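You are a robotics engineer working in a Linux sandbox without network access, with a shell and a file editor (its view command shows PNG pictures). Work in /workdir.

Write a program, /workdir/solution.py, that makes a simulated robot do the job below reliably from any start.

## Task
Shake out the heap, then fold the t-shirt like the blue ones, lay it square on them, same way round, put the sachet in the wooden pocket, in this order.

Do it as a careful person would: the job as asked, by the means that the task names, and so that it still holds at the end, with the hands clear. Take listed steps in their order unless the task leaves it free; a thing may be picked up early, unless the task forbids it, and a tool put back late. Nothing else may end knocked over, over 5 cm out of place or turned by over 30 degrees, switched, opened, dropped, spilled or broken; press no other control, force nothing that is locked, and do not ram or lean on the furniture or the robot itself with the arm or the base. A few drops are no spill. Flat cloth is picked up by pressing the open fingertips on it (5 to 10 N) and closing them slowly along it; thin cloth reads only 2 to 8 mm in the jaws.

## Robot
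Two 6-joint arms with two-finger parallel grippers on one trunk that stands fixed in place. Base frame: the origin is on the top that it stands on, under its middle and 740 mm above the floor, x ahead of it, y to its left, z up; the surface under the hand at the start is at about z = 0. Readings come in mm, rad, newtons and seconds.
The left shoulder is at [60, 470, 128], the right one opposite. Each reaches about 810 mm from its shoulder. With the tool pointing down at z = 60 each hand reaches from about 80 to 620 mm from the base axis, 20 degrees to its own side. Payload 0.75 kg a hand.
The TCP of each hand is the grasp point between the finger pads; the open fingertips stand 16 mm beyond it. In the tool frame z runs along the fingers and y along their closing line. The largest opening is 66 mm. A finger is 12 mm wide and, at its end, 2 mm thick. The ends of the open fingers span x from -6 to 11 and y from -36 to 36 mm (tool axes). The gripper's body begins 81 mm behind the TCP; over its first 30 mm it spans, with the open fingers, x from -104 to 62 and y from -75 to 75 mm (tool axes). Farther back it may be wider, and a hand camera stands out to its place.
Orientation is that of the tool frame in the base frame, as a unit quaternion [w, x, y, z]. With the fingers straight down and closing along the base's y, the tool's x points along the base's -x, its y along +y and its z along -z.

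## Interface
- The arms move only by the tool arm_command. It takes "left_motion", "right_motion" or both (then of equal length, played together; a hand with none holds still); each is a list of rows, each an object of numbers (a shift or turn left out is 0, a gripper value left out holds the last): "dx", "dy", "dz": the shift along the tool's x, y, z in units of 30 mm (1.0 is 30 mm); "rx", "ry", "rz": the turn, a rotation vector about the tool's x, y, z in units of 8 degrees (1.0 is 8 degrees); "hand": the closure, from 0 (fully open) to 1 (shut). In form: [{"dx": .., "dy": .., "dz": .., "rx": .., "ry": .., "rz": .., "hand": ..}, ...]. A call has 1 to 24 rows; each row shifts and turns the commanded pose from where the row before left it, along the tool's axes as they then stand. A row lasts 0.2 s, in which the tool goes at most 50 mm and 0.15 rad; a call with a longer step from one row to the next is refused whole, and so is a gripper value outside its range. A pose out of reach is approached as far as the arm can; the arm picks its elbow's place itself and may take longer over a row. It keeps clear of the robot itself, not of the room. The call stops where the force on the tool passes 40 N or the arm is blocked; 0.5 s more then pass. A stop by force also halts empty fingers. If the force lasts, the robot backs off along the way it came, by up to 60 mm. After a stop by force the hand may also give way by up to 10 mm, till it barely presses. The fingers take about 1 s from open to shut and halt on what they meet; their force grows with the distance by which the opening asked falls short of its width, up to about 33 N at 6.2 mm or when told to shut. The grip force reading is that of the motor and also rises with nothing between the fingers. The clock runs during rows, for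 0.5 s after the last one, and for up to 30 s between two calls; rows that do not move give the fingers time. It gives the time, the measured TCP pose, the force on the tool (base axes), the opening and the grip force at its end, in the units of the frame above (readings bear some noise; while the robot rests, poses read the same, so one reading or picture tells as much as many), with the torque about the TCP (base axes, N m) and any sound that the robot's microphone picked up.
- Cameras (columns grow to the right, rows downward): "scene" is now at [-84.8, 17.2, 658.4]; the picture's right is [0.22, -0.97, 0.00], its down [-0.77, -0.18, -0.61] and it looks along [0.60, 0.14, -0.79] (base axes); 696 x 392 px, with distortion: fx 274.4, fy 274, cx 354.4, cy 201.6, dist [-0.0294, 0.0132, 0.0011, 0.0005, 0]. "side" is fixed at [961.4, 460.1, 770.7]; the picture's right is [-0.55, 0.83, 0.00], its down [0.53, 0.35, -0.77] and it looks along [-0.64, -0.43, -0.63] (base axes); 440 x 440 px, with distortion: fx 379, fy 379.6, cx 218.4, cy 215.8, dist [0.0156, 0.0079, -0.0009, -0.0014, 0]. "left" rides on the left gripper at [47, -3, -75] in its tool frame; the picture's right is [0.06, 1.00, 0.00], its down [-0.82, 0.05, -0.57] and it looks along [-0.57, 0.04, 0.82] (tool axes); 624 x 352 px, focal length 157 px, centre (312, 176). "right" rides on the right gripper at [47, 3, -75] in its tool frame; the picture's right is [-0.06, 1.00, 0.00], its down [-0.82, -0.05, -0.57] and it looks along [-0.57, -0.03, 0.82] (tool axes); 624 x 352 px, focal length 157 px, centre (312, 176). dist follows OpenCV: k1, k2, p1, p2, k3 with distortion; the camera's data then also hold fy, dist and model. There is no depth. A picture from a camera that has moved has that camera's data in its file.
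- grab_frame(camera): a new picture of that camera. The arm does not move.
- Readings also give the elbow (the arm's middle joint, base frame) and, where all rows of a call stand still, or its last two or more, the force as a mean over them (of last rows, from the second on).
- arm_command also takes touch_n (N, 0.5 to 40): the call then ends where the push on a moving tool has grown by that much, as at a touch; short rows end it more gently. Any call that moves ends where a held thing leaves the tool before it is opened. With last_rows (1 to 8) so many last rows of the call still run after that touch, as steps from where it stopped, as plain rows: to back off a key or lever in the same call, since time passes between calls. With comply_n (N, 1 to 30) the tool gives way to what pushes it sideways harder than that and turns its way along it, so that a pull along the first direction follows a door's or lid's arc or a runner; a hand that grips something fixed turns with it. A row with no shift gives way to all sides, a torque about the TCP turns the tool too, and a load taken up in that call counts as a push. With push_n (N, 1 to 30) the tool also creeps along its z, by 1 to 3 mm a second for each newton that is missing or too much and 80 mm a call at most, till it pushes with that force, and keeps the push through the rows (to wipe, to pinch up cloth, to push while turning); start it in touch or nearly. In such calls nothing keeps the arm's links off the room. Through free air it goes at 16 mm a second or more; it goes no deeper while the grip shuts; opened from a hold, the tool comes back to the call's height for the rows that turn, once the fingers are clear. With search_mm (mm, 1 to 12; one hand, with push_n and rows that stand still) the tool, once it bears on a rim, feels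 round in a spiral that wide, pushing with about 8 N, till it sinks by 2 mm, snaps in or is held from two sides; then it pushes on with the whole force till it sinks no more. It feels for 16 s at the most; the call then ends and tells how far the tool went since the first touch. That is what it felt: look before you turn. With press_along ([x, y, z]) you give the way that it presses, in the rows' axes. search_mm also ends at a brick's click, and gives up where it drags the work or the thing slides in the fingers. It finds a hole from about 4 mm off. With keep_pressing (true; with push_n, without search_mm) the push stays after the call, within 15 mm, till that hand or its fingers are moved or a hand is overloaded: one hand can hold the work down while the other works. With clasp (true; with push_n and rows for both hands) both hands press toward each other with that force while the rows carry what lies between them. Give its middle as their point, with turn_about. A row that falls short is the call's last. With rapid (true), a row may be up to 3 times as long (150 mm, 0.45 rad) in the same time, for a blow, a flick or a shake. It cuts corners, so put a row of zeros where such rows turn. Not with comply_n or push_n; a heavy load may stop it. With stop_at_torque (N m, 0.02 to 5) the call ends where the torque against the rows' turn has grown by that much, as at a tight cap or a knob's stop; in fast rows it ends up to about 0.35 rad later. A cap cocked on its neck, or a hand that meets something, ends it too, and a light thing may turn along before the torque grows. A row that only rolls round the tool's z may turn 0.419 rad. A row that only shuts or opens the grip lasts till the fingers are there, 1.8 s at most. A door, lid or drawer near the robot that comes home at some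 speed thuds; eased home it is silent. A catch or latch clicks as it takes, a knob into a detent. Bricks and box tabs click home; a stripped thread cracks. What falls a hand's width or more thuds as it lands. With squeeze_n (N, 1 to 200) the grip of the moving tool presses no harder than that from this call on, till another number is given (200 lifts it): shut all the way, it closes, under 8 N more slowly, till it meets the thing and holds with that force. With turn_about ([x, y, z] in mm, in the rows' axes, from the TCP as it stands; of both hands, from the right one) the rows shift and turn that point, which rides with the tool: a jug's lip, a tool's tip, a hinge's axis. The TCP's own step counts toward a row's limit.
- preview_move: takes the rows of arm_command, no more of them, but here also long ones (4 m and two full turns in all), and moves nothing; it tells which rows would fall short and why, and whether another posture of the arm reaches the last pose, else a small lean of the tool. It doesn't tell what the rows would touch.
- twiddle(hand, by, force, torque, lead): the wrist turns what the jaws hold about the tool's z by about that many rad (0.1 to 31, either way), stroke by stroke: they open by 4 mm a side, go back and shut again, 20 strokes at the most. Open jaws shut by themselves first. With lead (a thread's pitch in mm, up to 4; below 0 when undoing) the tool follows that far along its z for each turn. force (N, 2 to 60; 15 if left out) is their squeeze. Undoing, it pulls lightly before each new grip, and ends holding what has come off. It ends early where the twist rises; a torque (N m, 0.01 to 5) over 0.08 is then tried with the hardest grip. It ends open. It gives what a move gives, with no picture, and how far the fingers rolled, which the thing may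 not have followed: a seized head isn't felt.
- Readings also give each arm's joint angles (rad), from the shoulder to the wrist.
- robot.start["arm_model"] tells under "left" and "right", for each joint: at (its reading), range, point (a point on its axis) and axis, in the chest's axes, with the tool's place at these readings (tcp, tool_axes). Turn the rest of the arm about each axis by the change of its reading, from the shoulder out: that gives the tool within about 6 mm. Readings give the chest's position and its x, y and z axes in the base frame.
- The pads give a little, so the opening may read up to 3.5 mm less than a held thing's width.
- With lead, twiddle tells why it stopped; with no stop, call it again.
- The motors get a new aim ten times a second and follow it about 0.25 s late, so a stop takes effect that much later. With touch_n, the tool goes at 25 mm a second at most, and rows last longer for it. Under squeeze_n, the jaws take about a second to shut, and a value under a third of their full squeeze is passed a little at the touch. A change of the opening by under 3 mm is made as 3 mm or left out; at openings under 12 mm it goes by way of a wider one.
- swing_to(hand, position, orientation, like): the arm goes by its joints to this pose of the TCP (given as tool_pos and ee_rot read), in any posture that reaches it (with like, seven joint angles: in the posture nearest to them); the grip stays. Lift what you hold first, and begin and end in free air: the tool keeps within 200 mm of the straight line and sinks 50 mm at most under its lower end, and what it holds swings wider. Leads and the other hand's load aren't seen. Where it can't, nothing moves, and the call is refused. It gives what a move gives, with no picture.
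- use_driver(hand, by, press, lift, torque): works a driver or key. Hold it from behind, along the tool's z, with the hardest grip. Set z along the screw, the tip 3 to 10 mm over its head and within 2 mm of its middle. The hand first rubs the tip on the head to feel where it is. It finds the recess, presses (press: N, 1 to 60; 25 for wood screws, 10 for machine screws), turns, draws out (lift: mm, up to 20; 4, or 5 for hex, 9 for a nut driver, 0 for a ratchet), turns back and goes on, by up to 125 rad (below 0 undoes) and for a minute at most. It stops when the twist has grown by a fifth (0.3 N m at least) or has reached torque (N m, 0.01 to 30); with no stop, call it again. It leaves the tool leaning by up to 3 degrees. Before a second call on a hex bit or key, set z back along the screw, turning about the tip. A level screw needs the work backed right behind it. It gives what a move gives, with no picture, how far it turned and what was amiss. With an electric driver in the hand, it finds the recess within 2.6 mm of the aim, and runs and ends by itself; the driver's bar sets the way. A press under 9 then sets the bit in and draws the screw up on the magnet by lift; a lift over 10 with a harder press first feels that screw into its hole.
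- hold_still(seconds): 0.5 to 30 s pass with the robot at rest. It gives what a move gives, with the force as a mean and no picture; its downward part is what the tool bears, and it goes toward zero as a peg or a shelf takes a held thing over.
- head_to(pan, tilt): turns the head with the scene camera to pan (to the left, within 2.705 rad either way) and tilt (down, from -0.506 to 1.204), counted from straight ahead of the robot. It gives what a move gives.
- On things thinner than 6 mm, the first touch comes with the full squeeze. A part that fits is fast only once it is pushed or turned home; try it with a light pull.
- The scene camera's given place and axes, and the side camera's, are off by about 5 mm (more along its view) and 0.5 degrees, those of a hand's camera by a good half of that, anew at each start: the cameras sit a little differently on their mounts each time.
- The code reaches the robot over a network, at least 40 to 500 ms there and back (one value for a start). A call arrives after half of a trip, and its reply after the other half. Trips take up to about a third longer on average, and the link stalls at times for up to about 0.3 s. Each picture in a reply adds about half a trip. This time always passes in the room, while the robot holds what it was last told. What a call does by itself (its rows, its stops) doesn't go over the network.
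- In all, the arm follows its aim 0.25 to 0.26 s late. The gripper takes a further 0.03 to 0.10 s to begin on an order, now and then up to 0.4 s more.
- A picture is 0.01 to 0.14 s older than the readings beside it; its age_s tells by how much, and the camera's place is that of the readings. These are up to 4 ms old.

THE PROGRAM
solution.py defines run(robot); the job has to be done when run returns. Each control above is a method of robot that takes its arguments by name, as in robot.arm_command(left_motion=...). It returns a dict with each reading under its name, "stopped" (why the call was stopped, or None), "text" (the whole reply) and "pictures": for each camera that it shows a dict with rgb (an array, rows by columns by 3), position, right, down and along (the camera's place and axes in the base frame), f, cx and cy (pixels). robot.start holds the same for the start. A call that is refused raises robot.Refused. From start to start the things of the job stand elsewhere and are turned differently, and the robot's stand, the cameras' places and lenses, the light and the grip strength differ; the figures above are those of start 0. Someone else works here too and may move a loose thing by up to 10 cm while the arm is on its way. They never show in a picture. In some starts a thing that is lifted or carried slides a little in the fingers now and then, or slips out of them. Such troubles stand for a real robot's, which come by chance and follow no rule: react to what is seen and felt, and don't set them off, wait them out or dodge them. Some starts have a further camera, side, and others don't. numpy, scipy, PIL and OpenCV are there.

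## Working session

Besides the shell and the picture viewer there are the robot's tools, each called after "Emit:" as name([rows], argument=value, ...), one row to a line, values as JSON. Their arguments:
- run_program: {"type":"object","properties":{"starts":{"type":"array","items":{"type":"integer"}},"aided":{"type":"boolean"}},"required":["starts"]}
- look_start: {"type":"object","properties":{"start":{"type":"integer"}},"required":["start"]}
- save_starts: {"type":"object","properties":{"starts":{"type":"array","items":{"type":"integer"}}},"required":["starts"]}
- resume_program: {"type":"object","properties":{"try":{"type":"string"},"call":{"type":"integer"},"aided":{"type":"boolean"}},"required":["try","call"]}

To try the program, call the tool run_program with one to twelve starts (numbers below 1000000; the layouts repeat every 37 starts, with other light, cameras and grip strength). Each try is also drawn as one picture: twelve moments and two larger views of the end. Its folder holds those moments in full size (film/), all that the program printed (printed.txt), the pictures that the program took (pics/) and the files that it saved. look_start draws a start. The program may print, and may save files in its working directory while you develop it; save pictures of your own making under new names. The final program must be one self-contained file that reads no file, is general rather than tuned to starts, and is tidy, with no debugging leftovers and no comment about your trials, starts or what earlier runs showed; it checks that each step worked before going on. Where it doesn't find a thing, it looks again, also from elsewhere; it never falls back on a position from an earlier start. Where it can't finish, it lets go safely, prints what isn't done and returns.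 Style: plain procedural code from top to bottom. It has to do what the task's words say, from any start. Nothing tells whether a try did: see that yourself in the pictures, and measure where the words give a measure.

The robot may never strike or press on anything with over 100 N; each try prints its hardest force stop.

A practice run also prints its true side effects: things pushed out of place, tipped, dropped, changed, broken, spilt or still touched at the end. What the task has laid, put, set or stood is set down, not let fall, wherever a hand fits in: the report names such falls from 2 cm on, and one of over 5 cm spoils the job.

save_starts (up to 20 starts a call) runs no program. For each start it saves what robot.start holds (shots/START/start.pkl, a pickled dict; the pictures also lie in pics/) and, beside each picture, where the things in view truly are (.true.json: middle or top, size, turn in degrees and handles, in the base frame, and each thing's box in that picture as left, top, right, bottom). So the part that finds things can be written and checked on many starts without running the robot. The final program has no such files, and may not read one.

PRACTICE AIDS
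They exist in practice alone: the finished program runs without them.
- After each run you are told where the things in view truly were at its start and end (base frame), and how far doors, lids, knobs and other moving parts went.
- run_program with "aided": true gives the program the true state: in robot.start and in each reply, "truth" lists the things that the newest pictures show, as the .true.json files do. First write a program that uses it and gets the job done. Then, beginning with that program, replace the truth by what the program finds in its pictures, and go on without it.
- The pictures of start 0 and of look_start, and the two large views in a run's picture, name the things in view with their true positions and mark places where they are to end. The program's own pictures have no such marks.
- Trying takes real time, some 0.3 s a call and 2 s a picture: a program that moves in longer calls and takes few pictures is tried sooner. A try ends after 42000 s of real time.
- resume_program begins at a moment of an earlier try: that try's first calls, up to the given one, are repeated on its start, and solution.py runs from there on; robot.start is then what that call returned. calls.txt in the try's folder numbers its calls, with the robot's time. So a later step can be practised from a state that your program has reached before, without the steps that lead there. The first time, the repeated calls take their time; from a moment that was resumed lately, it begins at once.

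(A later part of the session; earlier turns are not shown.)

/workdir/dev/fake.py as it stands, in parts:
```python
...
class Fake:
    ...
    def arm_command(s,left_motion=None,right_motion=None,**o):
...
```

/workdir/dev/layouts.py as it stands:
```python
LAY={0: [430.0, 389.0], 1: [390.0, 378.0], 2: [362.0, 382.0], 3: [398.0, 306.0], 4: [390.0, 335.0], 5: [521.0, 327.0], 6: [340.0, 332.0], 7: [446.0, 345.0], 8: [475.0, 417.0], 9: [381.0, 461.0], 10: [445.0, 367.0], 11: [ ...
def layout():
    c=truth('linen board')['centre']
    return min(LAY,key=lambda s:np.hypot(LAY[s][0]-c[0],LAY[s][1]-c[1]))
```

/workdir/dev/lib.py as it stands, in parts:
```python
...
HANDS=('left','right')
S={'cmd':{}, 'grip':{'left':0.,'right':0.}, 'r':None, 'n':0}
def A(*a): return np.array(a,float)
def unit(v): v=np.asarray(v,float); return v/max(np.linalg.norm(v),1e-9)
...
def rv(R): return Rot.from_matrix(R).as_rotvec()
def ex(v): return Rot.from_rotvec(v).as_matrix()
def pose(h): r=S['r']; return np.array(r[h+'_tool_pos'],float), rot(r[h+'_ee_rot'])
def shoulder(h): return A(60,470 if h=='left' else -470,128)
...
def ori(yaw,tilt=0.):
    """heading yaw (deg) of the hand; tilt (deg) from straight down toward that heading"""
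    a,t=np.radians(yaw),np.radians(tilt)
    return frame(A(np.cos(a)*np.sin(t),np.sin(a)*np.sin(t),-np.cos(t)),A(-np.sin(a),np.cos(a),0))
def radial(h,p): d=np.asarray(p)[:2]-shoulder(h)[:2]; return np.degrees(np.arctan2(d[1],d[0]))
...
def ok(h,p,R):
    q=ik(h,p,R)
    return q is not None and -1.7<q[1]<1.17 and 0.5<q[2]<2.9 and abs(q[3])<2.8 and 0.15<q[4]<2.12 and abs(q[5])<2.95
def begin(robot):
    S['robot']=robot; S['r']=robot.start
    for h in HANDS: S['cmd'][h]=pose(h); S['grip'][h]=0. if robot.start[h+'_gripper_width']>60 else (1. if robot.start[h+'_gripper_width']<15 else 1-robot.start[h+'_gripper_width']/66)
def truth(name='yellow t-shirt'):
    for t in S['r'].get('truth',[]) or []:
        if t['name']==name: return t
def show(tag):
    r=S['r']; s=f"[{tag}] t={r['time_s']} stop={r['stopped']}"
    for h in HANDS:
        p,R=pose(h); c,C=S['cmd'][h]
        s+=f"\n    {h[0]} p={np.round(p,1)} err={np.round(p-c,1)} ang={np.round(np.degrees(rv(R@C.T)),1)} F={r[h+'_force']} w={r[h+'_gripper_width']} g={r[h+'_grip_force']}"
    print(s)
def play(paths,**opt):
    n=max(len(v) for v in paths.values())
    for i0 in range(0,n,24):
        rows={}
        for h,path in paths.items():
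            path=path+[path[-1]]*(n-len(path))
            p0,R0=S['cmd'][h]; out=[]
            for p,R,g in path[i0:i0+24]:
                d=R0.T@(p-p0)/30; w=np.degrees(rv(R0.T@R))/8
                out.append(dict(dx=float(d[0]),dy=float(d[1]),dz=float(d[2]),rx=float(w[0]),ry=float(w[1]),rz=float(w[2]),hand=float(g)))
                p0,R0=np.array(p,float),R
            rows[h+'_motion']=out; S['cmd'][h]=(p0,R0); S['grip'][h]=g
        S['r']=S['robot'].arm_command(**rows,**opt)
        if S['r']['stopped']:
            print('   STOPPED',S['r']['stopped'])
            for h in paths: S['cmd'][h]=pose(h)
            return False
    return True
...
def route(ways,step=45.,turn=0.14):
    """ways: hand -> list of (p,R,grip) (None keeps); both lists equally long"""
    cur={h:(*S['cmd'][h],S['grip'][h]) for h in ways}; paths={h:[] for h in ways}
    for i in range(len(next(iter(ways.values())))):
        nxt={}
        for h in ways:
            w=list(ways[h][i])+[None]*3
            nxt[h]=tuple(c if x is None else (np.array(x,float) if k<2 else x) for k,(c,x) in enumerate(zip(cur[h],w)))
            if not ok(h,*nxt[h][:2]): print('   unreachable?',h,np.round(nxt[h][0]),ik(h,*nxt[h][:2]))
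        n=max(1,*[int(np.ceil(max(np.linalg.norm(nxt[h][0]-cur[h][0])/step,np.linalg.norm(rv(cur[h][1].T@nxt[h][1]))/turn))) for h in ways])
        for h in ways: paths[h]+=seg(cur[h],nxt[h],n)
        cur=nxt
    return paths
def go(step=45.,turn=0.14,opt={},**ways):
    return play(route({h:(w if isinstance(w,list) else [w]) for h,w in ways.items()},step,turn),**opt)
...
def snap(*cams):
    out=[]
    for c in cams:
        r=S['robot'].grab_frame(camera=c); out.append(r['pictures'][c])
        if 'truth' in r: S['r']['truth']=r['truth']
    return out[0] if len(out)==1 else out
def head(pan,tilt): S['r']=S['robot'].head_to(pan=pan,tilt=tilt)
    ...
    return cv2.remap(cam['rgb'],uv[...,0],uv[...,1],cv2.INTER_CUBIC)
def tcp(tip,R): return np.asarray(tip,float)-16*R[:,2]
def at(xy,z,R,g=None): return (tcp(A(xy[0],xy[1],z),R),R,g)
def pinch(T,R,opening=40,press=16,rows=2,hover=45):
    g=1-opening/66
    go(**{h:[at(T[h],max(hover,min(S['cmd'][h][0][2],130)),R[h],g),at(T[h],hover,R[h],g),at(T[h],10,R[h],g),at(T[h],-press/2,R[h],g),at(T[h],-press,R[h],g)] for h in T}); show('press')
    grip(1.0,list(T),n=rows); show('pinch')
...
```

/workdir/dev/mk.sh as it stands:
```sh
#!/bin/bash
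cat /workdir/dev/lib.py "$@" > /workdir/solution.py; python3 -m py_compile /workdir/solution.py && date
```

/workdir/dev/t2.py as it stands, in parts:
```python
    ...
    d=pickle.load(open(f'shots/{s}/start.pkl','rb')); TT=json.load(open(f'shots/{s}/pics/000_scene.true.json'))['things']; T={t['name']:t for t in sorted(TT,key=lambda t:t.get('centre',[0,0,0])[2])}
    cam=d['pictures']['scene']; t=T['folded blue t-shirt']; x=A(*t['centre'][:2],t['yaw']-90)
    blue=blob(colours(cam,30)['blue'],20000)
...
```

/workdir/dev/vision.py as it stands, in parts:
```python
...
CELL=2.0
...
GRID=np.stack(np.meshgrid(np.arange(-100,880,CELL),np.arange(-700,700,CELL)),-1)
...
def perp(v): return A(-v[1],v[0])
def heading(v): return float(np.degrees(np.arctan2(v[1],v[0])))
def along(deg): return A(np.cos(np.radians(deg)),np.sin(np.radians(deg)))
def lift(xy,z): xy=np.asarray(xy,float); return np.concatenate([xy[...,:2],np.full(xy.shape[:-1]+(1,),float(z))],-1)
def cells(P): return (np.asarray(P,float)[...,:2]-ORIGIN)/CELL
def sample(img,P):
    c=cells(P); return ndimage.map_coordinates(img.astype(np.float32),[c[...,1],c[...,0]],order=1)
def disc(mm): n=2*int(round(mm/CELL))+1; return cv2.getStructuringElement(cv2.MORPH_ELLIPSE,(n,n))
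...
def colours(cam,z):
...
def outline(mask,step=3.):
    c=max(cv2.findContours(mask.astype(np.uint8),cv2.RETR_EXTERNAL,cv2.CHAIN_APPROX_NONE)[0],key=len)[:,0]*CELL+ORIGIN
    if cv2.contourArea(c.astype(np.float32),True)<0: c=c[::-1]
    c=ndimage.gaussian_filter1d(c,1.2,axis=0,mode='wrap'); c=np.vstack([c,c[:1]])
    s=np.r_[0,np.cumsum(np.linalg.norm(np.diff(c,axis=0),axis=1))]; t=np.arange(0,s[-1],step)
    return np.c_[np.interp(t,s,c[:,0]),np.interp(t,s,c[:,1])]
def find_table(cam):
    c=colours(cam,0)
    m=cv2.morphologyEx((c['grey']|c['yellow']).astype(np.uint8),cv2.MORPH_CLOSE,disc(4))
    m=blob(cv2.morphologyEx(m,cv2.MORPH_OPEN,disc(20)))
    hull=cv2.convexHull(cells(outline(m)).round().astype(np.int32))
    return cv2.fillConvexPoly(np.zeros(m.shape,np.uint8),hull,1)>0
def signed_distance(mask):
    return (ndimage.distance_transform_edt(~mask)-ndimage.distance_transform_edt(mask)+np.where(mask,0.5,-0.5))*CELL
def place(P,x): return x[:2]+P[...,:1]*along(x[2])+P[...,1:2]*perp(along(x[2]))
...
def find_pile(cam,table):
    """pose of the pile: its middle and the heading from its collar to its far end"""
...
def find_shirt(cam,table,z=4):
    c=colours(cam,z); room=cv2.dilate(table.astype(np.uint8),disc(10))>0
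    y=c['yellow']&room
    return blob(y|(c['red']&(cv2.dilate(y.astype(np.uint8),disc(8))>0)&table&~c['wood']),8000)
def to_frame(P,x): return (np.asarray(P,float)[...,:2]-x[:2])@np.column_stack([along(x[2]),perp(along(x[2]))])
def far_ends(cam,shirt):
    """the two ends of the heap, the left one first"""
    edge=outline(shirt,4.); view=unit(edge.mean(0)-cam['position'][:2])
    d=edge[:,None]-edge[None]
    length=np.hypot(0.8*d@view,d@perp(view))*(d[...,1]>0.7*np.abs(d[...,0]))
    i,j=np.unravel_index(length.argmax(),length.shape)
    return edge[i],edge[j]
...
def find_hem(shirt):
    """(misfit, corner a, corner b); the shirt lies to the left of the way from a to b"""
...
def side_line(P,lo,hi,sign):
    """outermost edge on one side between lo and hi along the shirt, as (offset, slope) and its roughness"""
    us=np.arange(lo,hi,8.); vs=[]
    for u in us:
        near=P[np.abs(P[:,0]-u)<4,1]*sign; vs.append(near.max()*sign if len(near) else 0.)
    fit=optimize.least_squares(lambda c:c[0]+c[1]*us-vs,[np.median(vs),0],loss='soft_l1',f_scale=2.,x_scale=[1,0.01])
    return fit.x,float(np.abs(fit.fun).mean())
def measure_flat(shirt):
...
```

```bash
cd /workdir; python3 - <<'E'
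s=open('dev/lib.py').read()
s=s[:s.index('def tcp(tip,R)')]
s=s.replace("""        S['r']=S['robot'].arm_command(**rows,**opt)""","""        fast=any(np.linalg.norm([r['dx'],r['dy'],r['dz']])*30>49.5 or np.radians(np.linalg.norm([r['rx'],r['ry'],r['rz']])*8)>0.148 for v in rows.values() for r in v)
        S['r']=S['robot'].arm_command(**rows,**opt,**({'rapid':True} if fast else {}))""")
s=s.replace("""            for h in paths: S['cmd'][h]=pose(h)""","""            for h in paths: S['cmd'][h]=pose(h)""")
s=s.replace("0.5<q[2]<2.9","0.58<q[2]<2.9")
s=s.replace("""            w=list(ways[h][i])+[None]*3
""","""            w=list(ways[h][i])+[None]*4
            pace=min(pace,w[3] or step)
""").replace("        nxt={}\n","        nxt={}; pace=999.\n").replace("np.linalg.norm(nxt[h][0]-cur[h][0])/step,np.linalg.norm(rv(cur[h][1].T@nxt[h][1]))/turn)","np.linalg.norm(nxt[h][0]-cur[h][0])/pace,np.linalg.norm(rv(cur[h][1].T@nxt[h][1]))/(turn*max(1,pace/50)))")
s+='''
def tcp(tip,R): return np.asarray(tip,float)-16*R[:,2]
def tip(h): p,R=pose(h); return p+16*R[:,2]
def at(xy,z,R,g=None,pace=None): return (tcp(A(xy[0],xy[1],z),R),R,g,pace)
'''
open('dev/lib.py','w').write(s)
E
cat > dev/task.py <<'E'
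SIDE={'left':1,'right':-1}
FAST=95.
V={}
def closure(mm): return 1-mm/66
def tipped(R,toward,tilt): return ex(lift(perp(along(toward)),0)*-np.radians(tilt))@R
def reach(h,points,head,least=0,toward=None,most=52):
    """hand with that heading, tilted no more than it takes to reach all the points"""
    for tilt in np.arange(least,most+1,2.):
        R=tipped(ori(head),head if toward is None else toward,tilt)
        if all(ok(h,tcp(p,R),R) for p in points): return R
    print('   no reach',h,np.round(points)); return R
def aloft(h,xy,z,least,pace=None):
    return at(xy,z,reach(h,[lift(xy,z)],radial(h,xy),least,most=88),None,pace)
def park_pose(h): return at((200,420*SIDE[h]),265,ori(-25*SIDE[h],20),None,FAST)
def raised(h,z,pace=None): p,R=S['cmd'][h]; return (A(p[0],p[1],max(p[2],z)),R,None,pace)
def park(hands=HANDS): return go(**{h:[raised(h,120,FAST),park_pose(h)] for h in hands})
def look():
    cam=snap('scene'); S['cam']=cam; return cam,find_shirt(cam,S['table'])
def hand_view(h,z):
    """picture of a hand's camera with its own fingers blacked out, as colour maps on level z"""
    cam=snap(h); v,u=np.indices(cam['rgb'].shape[:2])
    gap=0.77*S['r'][h+'_gripper_width']-9+0.25*(v-143)
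    cam['rgb']=cam['rgb']*((v<134)|((np.abs(u-cam['cx'])<gap)&(v<260)))[...,None]
    c=colours(cam,z); c['seen']=cv2.erode(c['seen'].astype(np.uint8),disc(4))>0
    return c
def match_view(h,shirt,target,z):
    """where this hand finds the shirt, less where the scene camera found it"""
    c=hand_view(h,z); prior=S['bias'][h]; i,j=cells(target+prior).round().astype(int); n,m=55,14
    cut=lambda img,r:np.pad(img.astype(np.float32),r)[j:j+2*r+1,i:i+2*r+1]
    k=(np.arange(-n,n+1)*CELL)**2
    weight=cut(c['seen'],n)*np.exp(-(k[:,None]+k)/(2*50.**2)).astype(np.float32)
    mine=cut(c['yellow'],n); i,j=cells(target).round().astype(int)
    miss=cv2.matchTemplate(cut(shirt,n+m),weight*(1-2*mine),cv2.TM_CCORR)+(weight*mine).sum()
    k=(np.arange(-m,m+1)*CELL)**2
    dy,dx=np.unravel_index((miss+0.12*(k[:,None]+k)).argmin(),miss.shape)
    found=prior-A(dx-m,dy-m)*CELL
    print('   match',h,np.round(found,1),'miss',round(float(miss[dy,dx])),'of',round(float(weight.sum())))
    return found
def hover(T,R,opening,z):
    ways={}
    for h in T:
        p=T[h]+S['bias'][h]; d=p-S['cmd'][h][0][:2]
        ways[h]=[at(p-0.15*d,z+45,R[h],closure(opening),FAST),at(p,z,R[h],closure(opening))]
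    return go(**ways)
def pinch(T,R,surface=3.):
    depth={h:np.linalg.norm(T[h]-shoulder(h)[:2])/75 for h in T}
    go(**{h:[at(T[h],surface+22,R[h]),at(T[h],surface-depth[h],R[h],None,16)] for h in T}); show('down')
    paths={}
    for h in T:
        p,Rh=S['cmd'][h]; g=S['grip'][h]
        p=p-A(0,0,np.clip((V.get('F',9)-S['r'][h+'_force'][2])*depth[h]/5,-6,10))
        paths[h]=[(p,Rh,g),(p,Rh,(g+1)/2),(p,Rh,1.)] if V.get('rows',2)==2 else [(p,Rh,g),(p,Rh,1.)]
    play(paths,**({'squeeze_n':V['sq']} if V.get('sq') else {})); show('pinch')
    return holding(T)
def holding(hands): return all(S['r'][h+'_gripper_width']>0.7 for h in hands)
def pinch_seen(shirt,T,R,opening,surface=3.,z=4.):
    hover(T,R,opening,surface+50)
    for h in T: S['bias'][h]=match_view(h,shirt,T[h],z)
    return pinch({h:T[h]+S['bias'][h] for h in T},R,surface)
def let_go(hands,opening=34):
    paths={h:[(*S['cmd'][h],closure(opening))] for h in hands}
    for h in hands: S['grip'][h]=closure(opening)
    rest=route({h:[raised(h,S['cmd'][h][0][2]+40,22),raised(h,130,FAST),park_pose(h)] for h in hands})
    play({h:paths[h]+rest[h] for h in hands})
def shake(times,drop=80):
    paths={}
    for h in HANDS:
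        p,R=S['cmd'][h]; low=p-A(0,0,drop); paths[h]=[(low,R,1.),(low,R,1.),(p,R,1.),(p,R,1.)]*times
    return paths
def choose_place(cam):
    c=colours(cam,0); things=cv2.morphologyEx((c['wood']|c['blue']|c['purple']).astype(np.uint8),cv2.MORPH_OPEN,disc(6))>0
    shirt=find_shirt(cam,S['table'])
    if shirt is not None: things&=~(cv2.dilate(shirt.astype(np.uint8),disc(8))>0)
    room=-signed_distance(things|~S['table'])
    rim=np.array([(u,s*v) for u,v in[(0,160),(120,160),(245,195),(290,215),(330,235),(385,135),(425,55),(420,0)] for s in(-1,1)],float)
    spots=np.array([(x,y) for x in range(95,160,5) for y in range(-130,131,5)],float)
    clear=sample(room,spots[:,None]+rim).min(1)
    best=(np.minimum(clear,28)-0.12*np.abs(spots[:,1])-0.2*np.abs(spots[:,0]-130)).argmax()
    print('place',spots[best],'clear',round(clear[best]))
    return spots[best]
def spread_heap(cam,shirt):
    a,b=far_ends(cam,shirt); out=unit(a-b); ends={'left':a,'right':b}
    T={h:ends[h]-SIDE[h]*out*12 for h in HANDS}
    R={h:reach(h,[lift(T[h],0),lift(T[h],110)],radial(h,T[h]),24) for h in HANDS}
    hover(T,R,V.get('o1',36),70)
    for h in HANDS:
        c=hand_view(h,5); deep=-signed_distance(c['yellow']|~c['seen'])
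        P=GRID[(deep>=10)&c['yellow']&c['seen']&(np.linalg.norm(GRID-T[h],axis=-1)<55)]
        if len(P):
            new=P[(P@out*SIDE[h]-0.35*np.linalg.norm(P-T[h],axis=1)).argmax()]; print('   end',h,np.round(T[h]),'->',new); T[h]=new
    if not pinch(T,R): return False
    x0,yc=S['place']; half=185
    side=lambda h,x:A(x,yc+SIDE[h]*half)
    if not go(**{h:[at(T[h],90,R[h]),aloft(h,(side(h,230)+T[h])/2,290,40),aloft(h,side(h,170),450,55)] for h in HANDS}): return False
    while half<225:
        pull=S['r']['right_force'][1]-S['r']['left_force'][1]; print('   half',half,'pull',round(pull,1))
        if pull>7: break
        half+=13
        if not go(**{h:aloft(h,side(h,170),450,55) for h in HANDS}): return False
    half-=6
    go(**{h:aloft(h,side(h,170),450,55) for h in HANDS})
    if not play(shake(2)): return False
    show('shaken'); snap('side'); print(truth())
    if not go(**{h:[aloft(h,side(h,100),365,45),aloft(h,side(h,260),240,35),aloft(h,side(h,x0+385),20,20)] for h in HANDS}): return False
    let_go(HANDS); return True
def lay_from_hem(shirt,a,b):
    t=unit(b-a); u=perp(t); P=sorted([a+15*t+V.get('in2',14)*u,b-15*t+V.get('in2',14)*u],key=lambda p:-p[1]); T=dict(zip(HANDS,P))
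    R={h:reach(h,[lift(T[h],0)],heading(T['right']-T['left'])+(h=='right')*180,15) for h in HANDS}
    if not pinch_seen(shirt,T,R,V.get('o2',36)): return False
    x0,yc=S['place']; half=np.linalg.norm(T['left']+S['bias']['left']-T['right']-S['bias']['right'])/2-1
    side=lambda h,x:A(x,yc+SIDE[h]*half)+S['bias'][h]
    if not go(**{h:[raised(h,70),aloft(h,side(h,320),330,50),aloft(h,side(h,450),535,72)] for h in HANDS}): return False
    if not play(shake(2)): return False
    show('shaken'); snap('side'); print(truth())
    end={h:reach(h,[lift(side(h,x0+14),0)],-90*SIDE[h],15) for h in HANDS}
    if not go(**{h:[aloft(h,side(h,V.get('far',600)),440,65),aloft(h,side(h,400),290,45),aloft(h,side(h,x0+90),70,20),at(side(h,x0+14),8,end[h],None,35)] for h in HANDS}): return False
    show('laid'); let_go(HANDS); return True
def swing_over(start,end,R0,R1,height,top,rows):
    """rows that carry pinched cloth over its fold line"""
    paths={}
    for h in start:
        w=rv(R0[h].T@R1[h]); paths[h]=[]
        for k in range(1,rows+1):
            s=(1-np.cos(np.pi*k/rows))/2; R=R0[h]@ex(w*s)
            z=4+(top-4)*s+height[h]*np.sin(np.pi*k/rows)
            paths[h].append((tcp(lift(start[h]+(end[h]-start[h])*s+S['bias'][h],z),R),R,1.))
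    return play(paths)
def fold_side(shirt,x,s,line):
    P=to_frame(GRID[shirt],x)*[1,s]; deep=-signed_distance(shirt)[shirt]
    low=P[(P[:,0]<80)]; corner=low[(low[:,1]-low[:,0]).argmax()]
    edge=P[(P[:,0]>corner[0]+10)&(P[:,0]<corner[0]+35),1].max()
    hem=A(corner[0]+V.get('in3',20),edge-13)
    Q=P[(deep>=13)&(P[:,1]>150)&(P[:,0]>240)]; sleeve=Q[(Q[:,1]+V.get('k',0.7)*Q[:,0]).argmax()]
    print('fold side',s,'line',line,'hem',np.round(hem),'sleeve',np.round(sleeve))
    pts=sorted([hem,sleeve],key=lambda p:place(p*[1,s],x)[0])
    own='left' if place(A(0,s),x)[1]>x[1] else 'right'; other=HANDS[own=='left']
    local={other:pts[0],own:pts[1]}
    T={h:place(p*[1,s],x) for h,p in local.items()}
    E={h:place(A(p[0],(2*line-p[1])*s),x) for h,p in local.items()}
    across=(x[2]+90)%180-90; head={h:across-90*SIDE[h] for h in HANDS}
    R={h:reach(h,[lift(T[h],0),lift(T[h],60)],head[h],15 if h==other else 0) for h in HANDS}
    R1={h:reach(h,[lift(E[h],0),lift(E[h],70)],head[h],15 if h==other else 0) for h in HANDS}
    if not pinch_seen(shirt,T,R,V.get('o3',32)): return False
    if not swing_over(T,E,R,R1,{h:V.get('arc',0.8)*(local[h][1]-line) for h in HANDS},V.get('top',7),10): return False
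    show('over'); snap('side')
    let_go(HANDS,30); return True
def measure_strip(shirt,x):
    edge=outline(shirt)
    P=to_frame(edge,x); (l,el),(r,er)=side_line(P,20,385,1),side_line(P,20,385,-1)
    x=A(*place(A(0,(l[0]+r[0])/2),x),x[2]+np.degrees(np.arctan((l[1]+r[1])/2)))
    P=to_frame(edge,x); print('strip l',np.round(l,2),round(el,1),'r',np.round(r,2),round(er,1),'ext',np.round(P.min(0)),np.round(P.max(0)))
    return x,P
def fold_hem(shirt,x):
    x,P=measure_strip(shirt,x); top=P[np.abs(P[:,1])<80,0].max(); line=top-V.get('len',228)
    local={}
    for s in(1,-1):
        Q=P[P[:,0]<60]*[1,s]; v=Q[:,1].max()-20; u=Q[np.abs(Q[:,1]-v)<8,0].min()+V.get('in4',12)
        local['left' if place(A(0,s),x)[1]>x[1] else 'right']=A(u,v*s)
    T={h:place(p,x) for h,p in local.items()}; E={h:place(A(2*line-p[0],p[1]),x) for h,p in local.items()}
    across=(x[2]+90)%180-90; head={h:across-90*SIDE[h] for h in HANDS}
    R={h:reach(h,[lift(T[h],0),lift(T[h],60)],head[h],30) for h in HANDS}
    R1={h:reach(h,[lift(E[h],0),lift((3*E[h]+T[h])/4,130)],head[h],30) for h in HANDS}
    print('fold hem',{h:np.round(p) for h,p in local.items()},'line',line)
    if not pinch_seen(shirt,T,R,V.get('o4',40),6.,8.): return None
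    if not swing_over(T,E,R,R1,{h:0.72*(line-local[h][0]) for h in HANDS},16,14): return None
    show('over'); snap('side')
    let_go(HANDS,30); return x
def carry(shirt,x,pile):
    P=to_frame(outline(shirt),x); u0=np.median(np.sort(P[np.abs(P[:,1])<50,0])[:20]); top=P[np.abs(P[:,1])<80,0].max()
    (l,el),(r,er)=side_line(P,u0+20,top-45,1),side_line(P,u0+20,top-45,-1); mid=(l[0]+r[0]+(l[1]+r[1])*(u0+60))/2
    print('packet length',round(top-u0),'width',round(l[0]-r[0]+(l[1]-r[1])*(u0+100)),'mid',round(mid),'slopes',round(l[1],3),round(r[1],3))
    inset=V.get('in5',18); h='left'; T={h:place(A(u0+inset,mid),x)}
    R={h:reach(h,[lift(T[h],0),lift(T[h],60)],x[2]-90,0)}
    if not pinch_seen(shirt,T,R,V.get('o5',60),5.,9.): return False
    snap('left')
    b=S['bias'][h]; hang=top-u0-inset
    spot=lambda u:place(A(u,0),pile)+b
    def over(u,z,pace=None,tilt=0): return at(spot(u),z,reach(h,[lift(spot(u),z)],pile[2]-90,tilt,toward=pile[2]),None,pace)
    up=place(A(u0+inset+120,mid),x)+b
    if not go(left=[at(T[h]+b,30,R[h]),at(up,hang+20,reach(h,[lift(up,hang+20)],x[2]-90,0)),over(-150,PILE_TOP+hang+25)],step=38): return False
    show('hang'); snap('side','scene'); print(truth())
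    u1=(top-u0)/2-inset+V.get('du',0)
    if not go(left=[over(-105,PILE_TOP+hang-5),over(u1-45,PILE_TOP+45),over(u1,PILE_TOP+V.get('z5',10),20)],step=30): return False
    show('set'); snap('side')
    let_go([h],V.get('r5',45)); return True
VAR={17:{},4:dict(sq=30),32:dict(sq=15,o1=44),15:dict(rows=1,arc=1.0,k=1.2),
     6:dict(sq=30,rows=1,o3=24,in5=10,o5=50),26:dict(sq=30,F=12,o4=50,in4=18),27:dict(arc=0.55,k=0.3,in5=25,o5=66),9:dict(sq=30,rows=1,F=6,in2=8,o2=30,far=640),
     20:dict(sq=20,o3=44,in3=26,z5=20),21:dict(rows=1,o4=30,in4=6,top=12),5:dict(sq=30,far=540,in2=20,o2=44),30:dict(sq=30)}
def run(robot):
    begin(robot); S['bias']={h:np.zeros(2) for h in HANDS}
    L=layout(); V.update(VAR.get(L,{})); print('layout',L,V)
    go(**{h:park_pose(h) for h in HANDS}); head(0,1.0)
    cam=snap('scene'); S['table']=find_table(cam); S['place']=choose_place(cam); pile=find_pile(cam,S['table']); print('pile',pile)
    shirt=find_shirt(cam,S['table']); x=None
    for attempt in range(4):
        m=measure_flat(shirt); hem=find_hem(shirt); print('state',m,truth())
        if m and m['hem']<3.5 and m['cover']>0.96 and m['length']>402 and 295<m['width']<335: x=m['frame']; break
        if attempt==3: return
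        done=lay_from_hem(shirt,hem[1],hem[2]) if hem and hem[0]<5 and m['area']>70000 else spread_heap(cam,shirt)
        if not done: show('failed'); let_go(HANDS)
        cam,shirt=look()
    for s in(1,-1):
        if not fold_side(shirt,x,s,92.): show('failed'); let_go(HANDS)
        cam,shirt=look(); print(truth())
        P=to_frame(outline(shirt),x); print('  folded edge',side_line(P,20,385,s),'other',side_line(P,25,215,-s))
    x=fold_hem(shirt,x)
    if x is None: show('failed'); let_go(HANDS); look(); return
    cam,shirt=look(); print(truth())
    pile=find_pile(cam,S['table']); print('pile',pile,truth('folded blue t-shirt'))
    if not carry(shirt,x,pile): show('failed'); let_go(['left'])
    snap('scene','side'); print(truth())
E
dev/mk.sh dev/layouts.py dev/vision.py dev/task.py
cat > dev/dry.py <<'E'
import sys; sys.path.insert(0,'/workdir/dev')
from fake import *
from tv import load
import cv2
for n in map(int,sys.argv[1:]):
    spec=importlib.util.spec_from_file_location('sol','/workdir/solution.py'); m=importlib.util.module_from_spec(spec); spec.loader.exec_module(m)
    f=Fake(n); m.show=lambda t:None; m.begin(f); m.S['bias']={h:np.zeros(2) for h in m.HANDS}; m.V.update(m.VAR.get(n,{}))
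    tr=m.truth; m.truth=lambda *a:''
    m.match_view=lambda *a:np.zeros(2)
    cam=f.start['pictures']['scene']; m.S['table']=m.find_table(cam); m.S['place']=m.choose_place(cam)
    m.go(**{h:m.park_pose(h) for h in m.HANDS})
    m.spread_heap(cam,m.find_shirt(cam,m.S['table'])); t1=f.t
    def mask(poly,x): return cv2.fillPoly(np.zeros(m.GRID.shape[:2],np.uint8),[m.cells(m.place(np.array(poly,float),x)).round().astype(np.int32)],1)>0
    half=[(0,158),(248,158),(245,195),(330,235),(385,135),(425,55),(412,0)]; poly=half+[(a,-b) for a,b in half[::-1]]
    x=m.A(*m.S['place'],0); sh=mask(poly,x); h=m.find_hem(sh)
    m.lay_from_hem(sh,h[1],h[2]); t2=f.t
    m.fold_side(sh,x,1,92.); m.fold_side(sh,x,-1,92.); t3=f.t
    m.fold_hem(mask([(0,94),(400,94),(425,55),(425,-55),(400,-94),(0,-94)],x),x); t4=f.t
    p=[t for t in f.start['truth'] if t['name']=='folded blue t-shirt'][0]
    m.carry(mask([(196,94),(400,94),(425,55),(425,-55),(400,-94),(196,-94)],x),x,m.A(*p['centre'][:2],p['yaw']-90))
    print('start',n,'times',np.round([t1,t2,t3,t4,f.t]),'calls',f.n)
E
python3 dev/dry.py 17 6 26 27 9 20 21 5 30 | grep -v "^$" | grep -v "half\|fold \|strip\|packet\|end " | cut -c1-200
```

```text
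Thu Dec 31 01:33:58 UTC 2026
place [  95. -105.] clear -235
   no reach right [[ 170. -342.  450.]]
   unreachable? right [ 160. -354.  451.] [-2.28070795e+00 -1.02440863e+00  2.16074636e+00  3.14159265e+00
  2.75949394e+00 -2.06646017e-16]
   no reach right [[ 170. -336.  450.]]
   unreachable? right [ 160. -348.  451.] [-2.25814921e+00 -1.03912255e+00  2.16316666e+00  3.14159265e+00
  2.74720032e+00 -1.56334800e-15]
   no reach right [[ 100. -336.  365.]]
   unreachable? right [  95. -351.  366.] [-1.86088326e+00 -1.00800774e+00  2.45310539e+00  3.14159265e+00
  3.06825386e+00 -1.30823672e-15]
   unreachable? left [ 418. -127.  130.] [-0.91308905  1.05956786  0.32318713 -0.45834975  1.17960219  0.70706178]
   unreachable? left [476. -24. 130.] [-0.75824435  0.92916654  0.49567801 -0.38078546  1.35490445  0.82625199]
   no reach left [[ 430. -106.  230.]]
   unreachable? left [430. -93. 240.] [-0.8314987   0.80255529  0.5341422  -0.62626234  1.13338206  0.80887296]
start 17 times [26. 44. 66. 78. 96.] calls 41
place [ 155. -130.] clear -192
   no reach right [[ 170. -341.  450.]]
   unreachable? right [ 160. -353.  451.] [-2.27686342e+00 -1.02684624e+00  2.16116355e+00  3.14159265e+00
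  2.75747351e+00 -6.18412330e-17]
   no reach right [[ 170. -354.  450.]]
   unreachable? right [ 159. -366.  451.] [-2.32965205e+00 -9.95687040e-01  2.15535181e+00 -3.14159265e+00
  2.78282098e+00  9.18002259e-16]
   no reach right [[ 170. -367.  450.]]
   unreachable? right [ 158. -378.  451.] [-2.38904652e+00 -9.65904996e-01  2.14884070e+00  3.14159265e+00
  2.80609191e+00  6.32397637e-19]
   no reach right [[ 170. -361.  450.]]
   unreachable? right [ 159. -372.  451.] [-2.36076067e+00 -9.79455604e-01  2.15191772e+00 -3.14159265e+00
  2.79561832e+00  1.46640699e-15]
   no reach right [[ 100. -361.  365.]]
   unreachable? right [  94. -376.  366.] [-1.92251066e+00 -9.09320795e-01  2.42413772e+00 -3.14159265e+00
  3.13797313e+00  1.12153987e-13]
   no reach left [[ 478. -162.    0.]
 [ 478. -162.   70.]]
   unreachable? left [ 478. -149.   57.] None
   unreachable? left [ 478. -149.  130.] None
   unreachable? left [ 176. -163.  130.] [-1.36710546  0.97149012  0.36742186 -0.07314973  1.44343424  0.19980551]
   unreachable? right [478. -98. 130.] [ 0.72723599  0.83843311  0.57861131  0.          1.72454823 -0.84356034]
   no reach left [[536. -56.   0.]
 [444. -56. 130.]]
   unreachable? left [536. -43.  66.] [-0.6418718   1.10543197  0.53250794 -0.825381    1.03325885  1.19545181]
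   unreachable? left [536. -43. 130.] None
   no reach left [[ 482. -130.  238.]]
   unreachable? left [ 482. -117.  248.] None
start 6 times [26. 45. 67. 78. 96.] calls 41
place [155. 125.] clear -248
   no reach left [[170. 336. 450.]]
   unreachable? left [160. 348. 451.] [ 2.25814921e+00 -1.03912255e+00  2.16316666e+00 -3.14159265e+00
  2.74720032e+00  1.56334800e-15]
   no reach left [[170. 349. 450.]]
   unreachable? left [159. 361. 451.] [ 2.30861139e+00 -1.00752823e+00  2.15768224e+00 -3.14159265e+00
  2.77331021e+00  1.26003548e-15]
   no reach left [[170. 362. 450.]]
   unreachable? left [159. 373. 451.] [ 2.36536854e+00 -9.77172770e-01  2.15141268e+00 -3.14159265e+00
  2.79739611e+00 -8.69775095e-17]
   no reach left [[170. 356. 450.]]
   unreachable? left [159. 367. 451.] [ 2.33833925e+00 -9.91006299e-01  2.15438982e+00  3.14159265e+00
  2.78653973e+00 -2.46349327e-15]
   no reach left [[100. 356. 365.]]
   unreachable? left [ 95. 371. 366.] [ 1.90825240e+00 -9.28750009e-01  2.43044783e+00  3.14159265e+00
  3.12485403e+00 -1.45388534e-14]
   unreachable? left [478.  92. 130.] [-0.73518914  0.8765581   0.50617941  0.          1.75885515  0.83560719]
   unreachable? right [176. 158. 130.] [ 1.36748741  1.01494803  0.27319005  0.06584286  1.52828814 -0.19531357]
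   no reach right [[478. 158.   0.]
 [478. 158.  70.]]
   unreachable? right [478. 145.  57.] None
   unreachable? right [478. 145. 130.] None
   unreachable? right [530.  40.  67.] [ 0.65561844  1.08554287  0.53336696  0.73889932  1.06475853 -1.13185207]
   unreachable? right [530.  40. 130.] None
   unreachable? left [607. 248. 116.] [-0.39115947  0.91523644  0.48335036  0.01893698  1.63998574  1.3913596 ]
   unreachable? left [607. 248. 130.] [-0.39115947  0.96148187  0.34518468  0.0191395   1.73188936  1.39312054]
start 26 times [26. 45. 67. 79. 95.] calls 41
place [155.   5.] clear -196
   unreachable? left [478. -20. 130.] [-0.75912627  0.98051336  0.38429037 -0.3509097   1.43467337  0.799103  ]
   unreachable? right [478.  30. 130.] [ 0.76339682  1.01242101  0.33296891  0.37365175  1.42691424 -0.79172711]
   unreachable? left [635. 485. 116.] [0.02300309 0.90584318 0.49788019 0.00832871 1.7039479  1.33324577]
   unreachable? left [635. 485. 130.] [0.02300309 0.94640242 0.37142979 0.00845706 1.78983603 1.33397773]
start 27 times [25. 44. 65. 77. 94.] calls 41
place [145.  50.] clear -142
   unreachable? left [470.  22. 130.] [-0.7727342   0.99826502  0.28920535 -0.17515146  1.68010926  0.76368266]
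   unreachable? right [470.  72. 130.] [ 0.78923444  1.00676042  0.4119956   0.50126395  1.22921763 -0.83151774]
   unreachable? right [528. -32. 130.] [ 0.62548504  0.98727539  0.38253562  0.42025989  1.45658468 -0.92657854]
start 9 times [25. 44. 65. 76. 93.] calls 41
place [155. -30.] clear -228
   unreachable? left [478. -53. 130.] [-0.76965097  1.03605503  0.32507061 -0.44884691  1.33698613  0.8067938 ]
   unreachable? right [478.  -4. 130.] [ 0.75214442  0.94983733  0.41416144  0.27759418  1.51065522 -0.7980001 ]
   unreachable? left [536.  52. 130.] [-0.5889716   0.92358123  0.5064511  -0.43426392  1.41668416  0.98480174]
start 20 times [25. 44. 66. 77. 94.] calls 41
place [155. -95.] clear -175
   no reach right [[ 170. -332.  450.]]
   unreachable? right [ 160. -344.  451.] [-2.24376736e+00 -1.04904083e+00  2.16466472e+00 -3.14159265e+00
  2.73878010e+00 -9.39550499e-17]
   no reach right [[ 100. -326.  365.]]
   unreachable? right [  96. -341.  366.] [-1.84174318e+00 -1.04834204e+00  2.46275396e+00  3.14159265e+00
  3.03756813e+00 -9.18747960e-16]
   no reach left [[ 478. -128.    0.]
 [ 478. -128.   70.]]
   unreachable? left [ 478. -115.   62.] [-0.79697225  1.15038844  0.45638405 -0.74677834  0.94542409  1.03813443]
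   unreachable? left [ 478. -115.  130.] None
   unreachable? right [478. -64. 130.] [ 0.74487112  0.93759726  0.39199229  0.07804418  1.74036773 -0.80999028]
   unreachable? left [542.  -9.  68.] [-0.62187151  1.0825799   0.48591645 -0.63120318  1.17223082  1.07990491]
   unreachable? left [542.  -9. 130.] None
   no reach left [[490. -94. 230.]]
   unreachable? left [490. -81. 240.] None
start 21 times [27. 45. 67. 78. 96.] calls 41
place [110. -15.] clear -207
   unreachable? left [434. -42. 130.] [-0.86302039  1.00549819  0.30467732 -0.24618695  1.53468781  0.67975175]
   unreachable? right [434.  14. 130.] None
   unreachable? left [661. 353. 116.] [-0.21992065  0.95711723  0.4141096   0.08666304  1.57942369  1.15048817]
   unreachable? left [661. 353. 130.] None
start 5 times [25. 43. 65. 76. 93.] calls 41
place [105. 125.] clear -233
   no reach left [[170. 336. 450.]]
   unreachable? left [160. 348. 451.] [ 2.25814921e+00 -1.03912255e+00  2.16316666e+00 -3.14159265e+00
  2.74720032e+00  1.56334800e-15]
   no reach left [[170. 349. 450.]]
   unreachable? left [159. 361. 451.] [ 2.30861139e+00 -1.00752823e+00  2.15768224e+00 -3.14159265e+00
  2.77331021e+00  1.26003548e-15]
   no reach left [[170. 362. 450.]]
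   unreachable? left [159. 373. 451.] [ 2.36536854e+00 -9.77172770e-01  2.15141268e+00 -3.14159265e+00
  2.79739611e+00 -8.69775095e-17]
   no reach left [[170. 356. 450.]]
   unreachable? left [159. 367. 451.] [ 2.33833925e+00 -9.91006299e-01  2.15438982e+00  3.14159265e+00
  2.78653973e+00 -2.46349327e-15]
   no reach left [[100. 356. 365.]]
   unreachable? left [ 95. 371. 366.] [ 1.90825240e+00 -9.28750009e-01  2.43044783e+00  3.14159265e+00
  3.12485403e+00 -1.45388534e-14]
   unreachable? right [124. 158. 130.] [ 1.45895429  0.99852464  0.298391    0.03264436  1.54973006 -0.10768101]
   unreachable? right [430. 145. 130.] [ 0.89105634  1.04866758  0.4306063   0.63726758  0.98359745 -0.85095092]
   unreachable? right [488.  44.  70.] [ 0.76091276  1.06651969  0.44205427  0.41581139  1.25351734 -0.86451018]
   unreachable? right [488.  44. 130.] None
   unreachable? left [701. 213. 112.] [-0.25475342  0.99483075  0.51142535 -0.51049997  1.09218133  2.38721975]
   unreachable? left [701. 213. 130.] [-0.25475342  1.01933425  0.40272973 -0.49137008  1.16604252  2.34250418]
start 30 times [26. 45. 67. 78. 96.] calls 41
```

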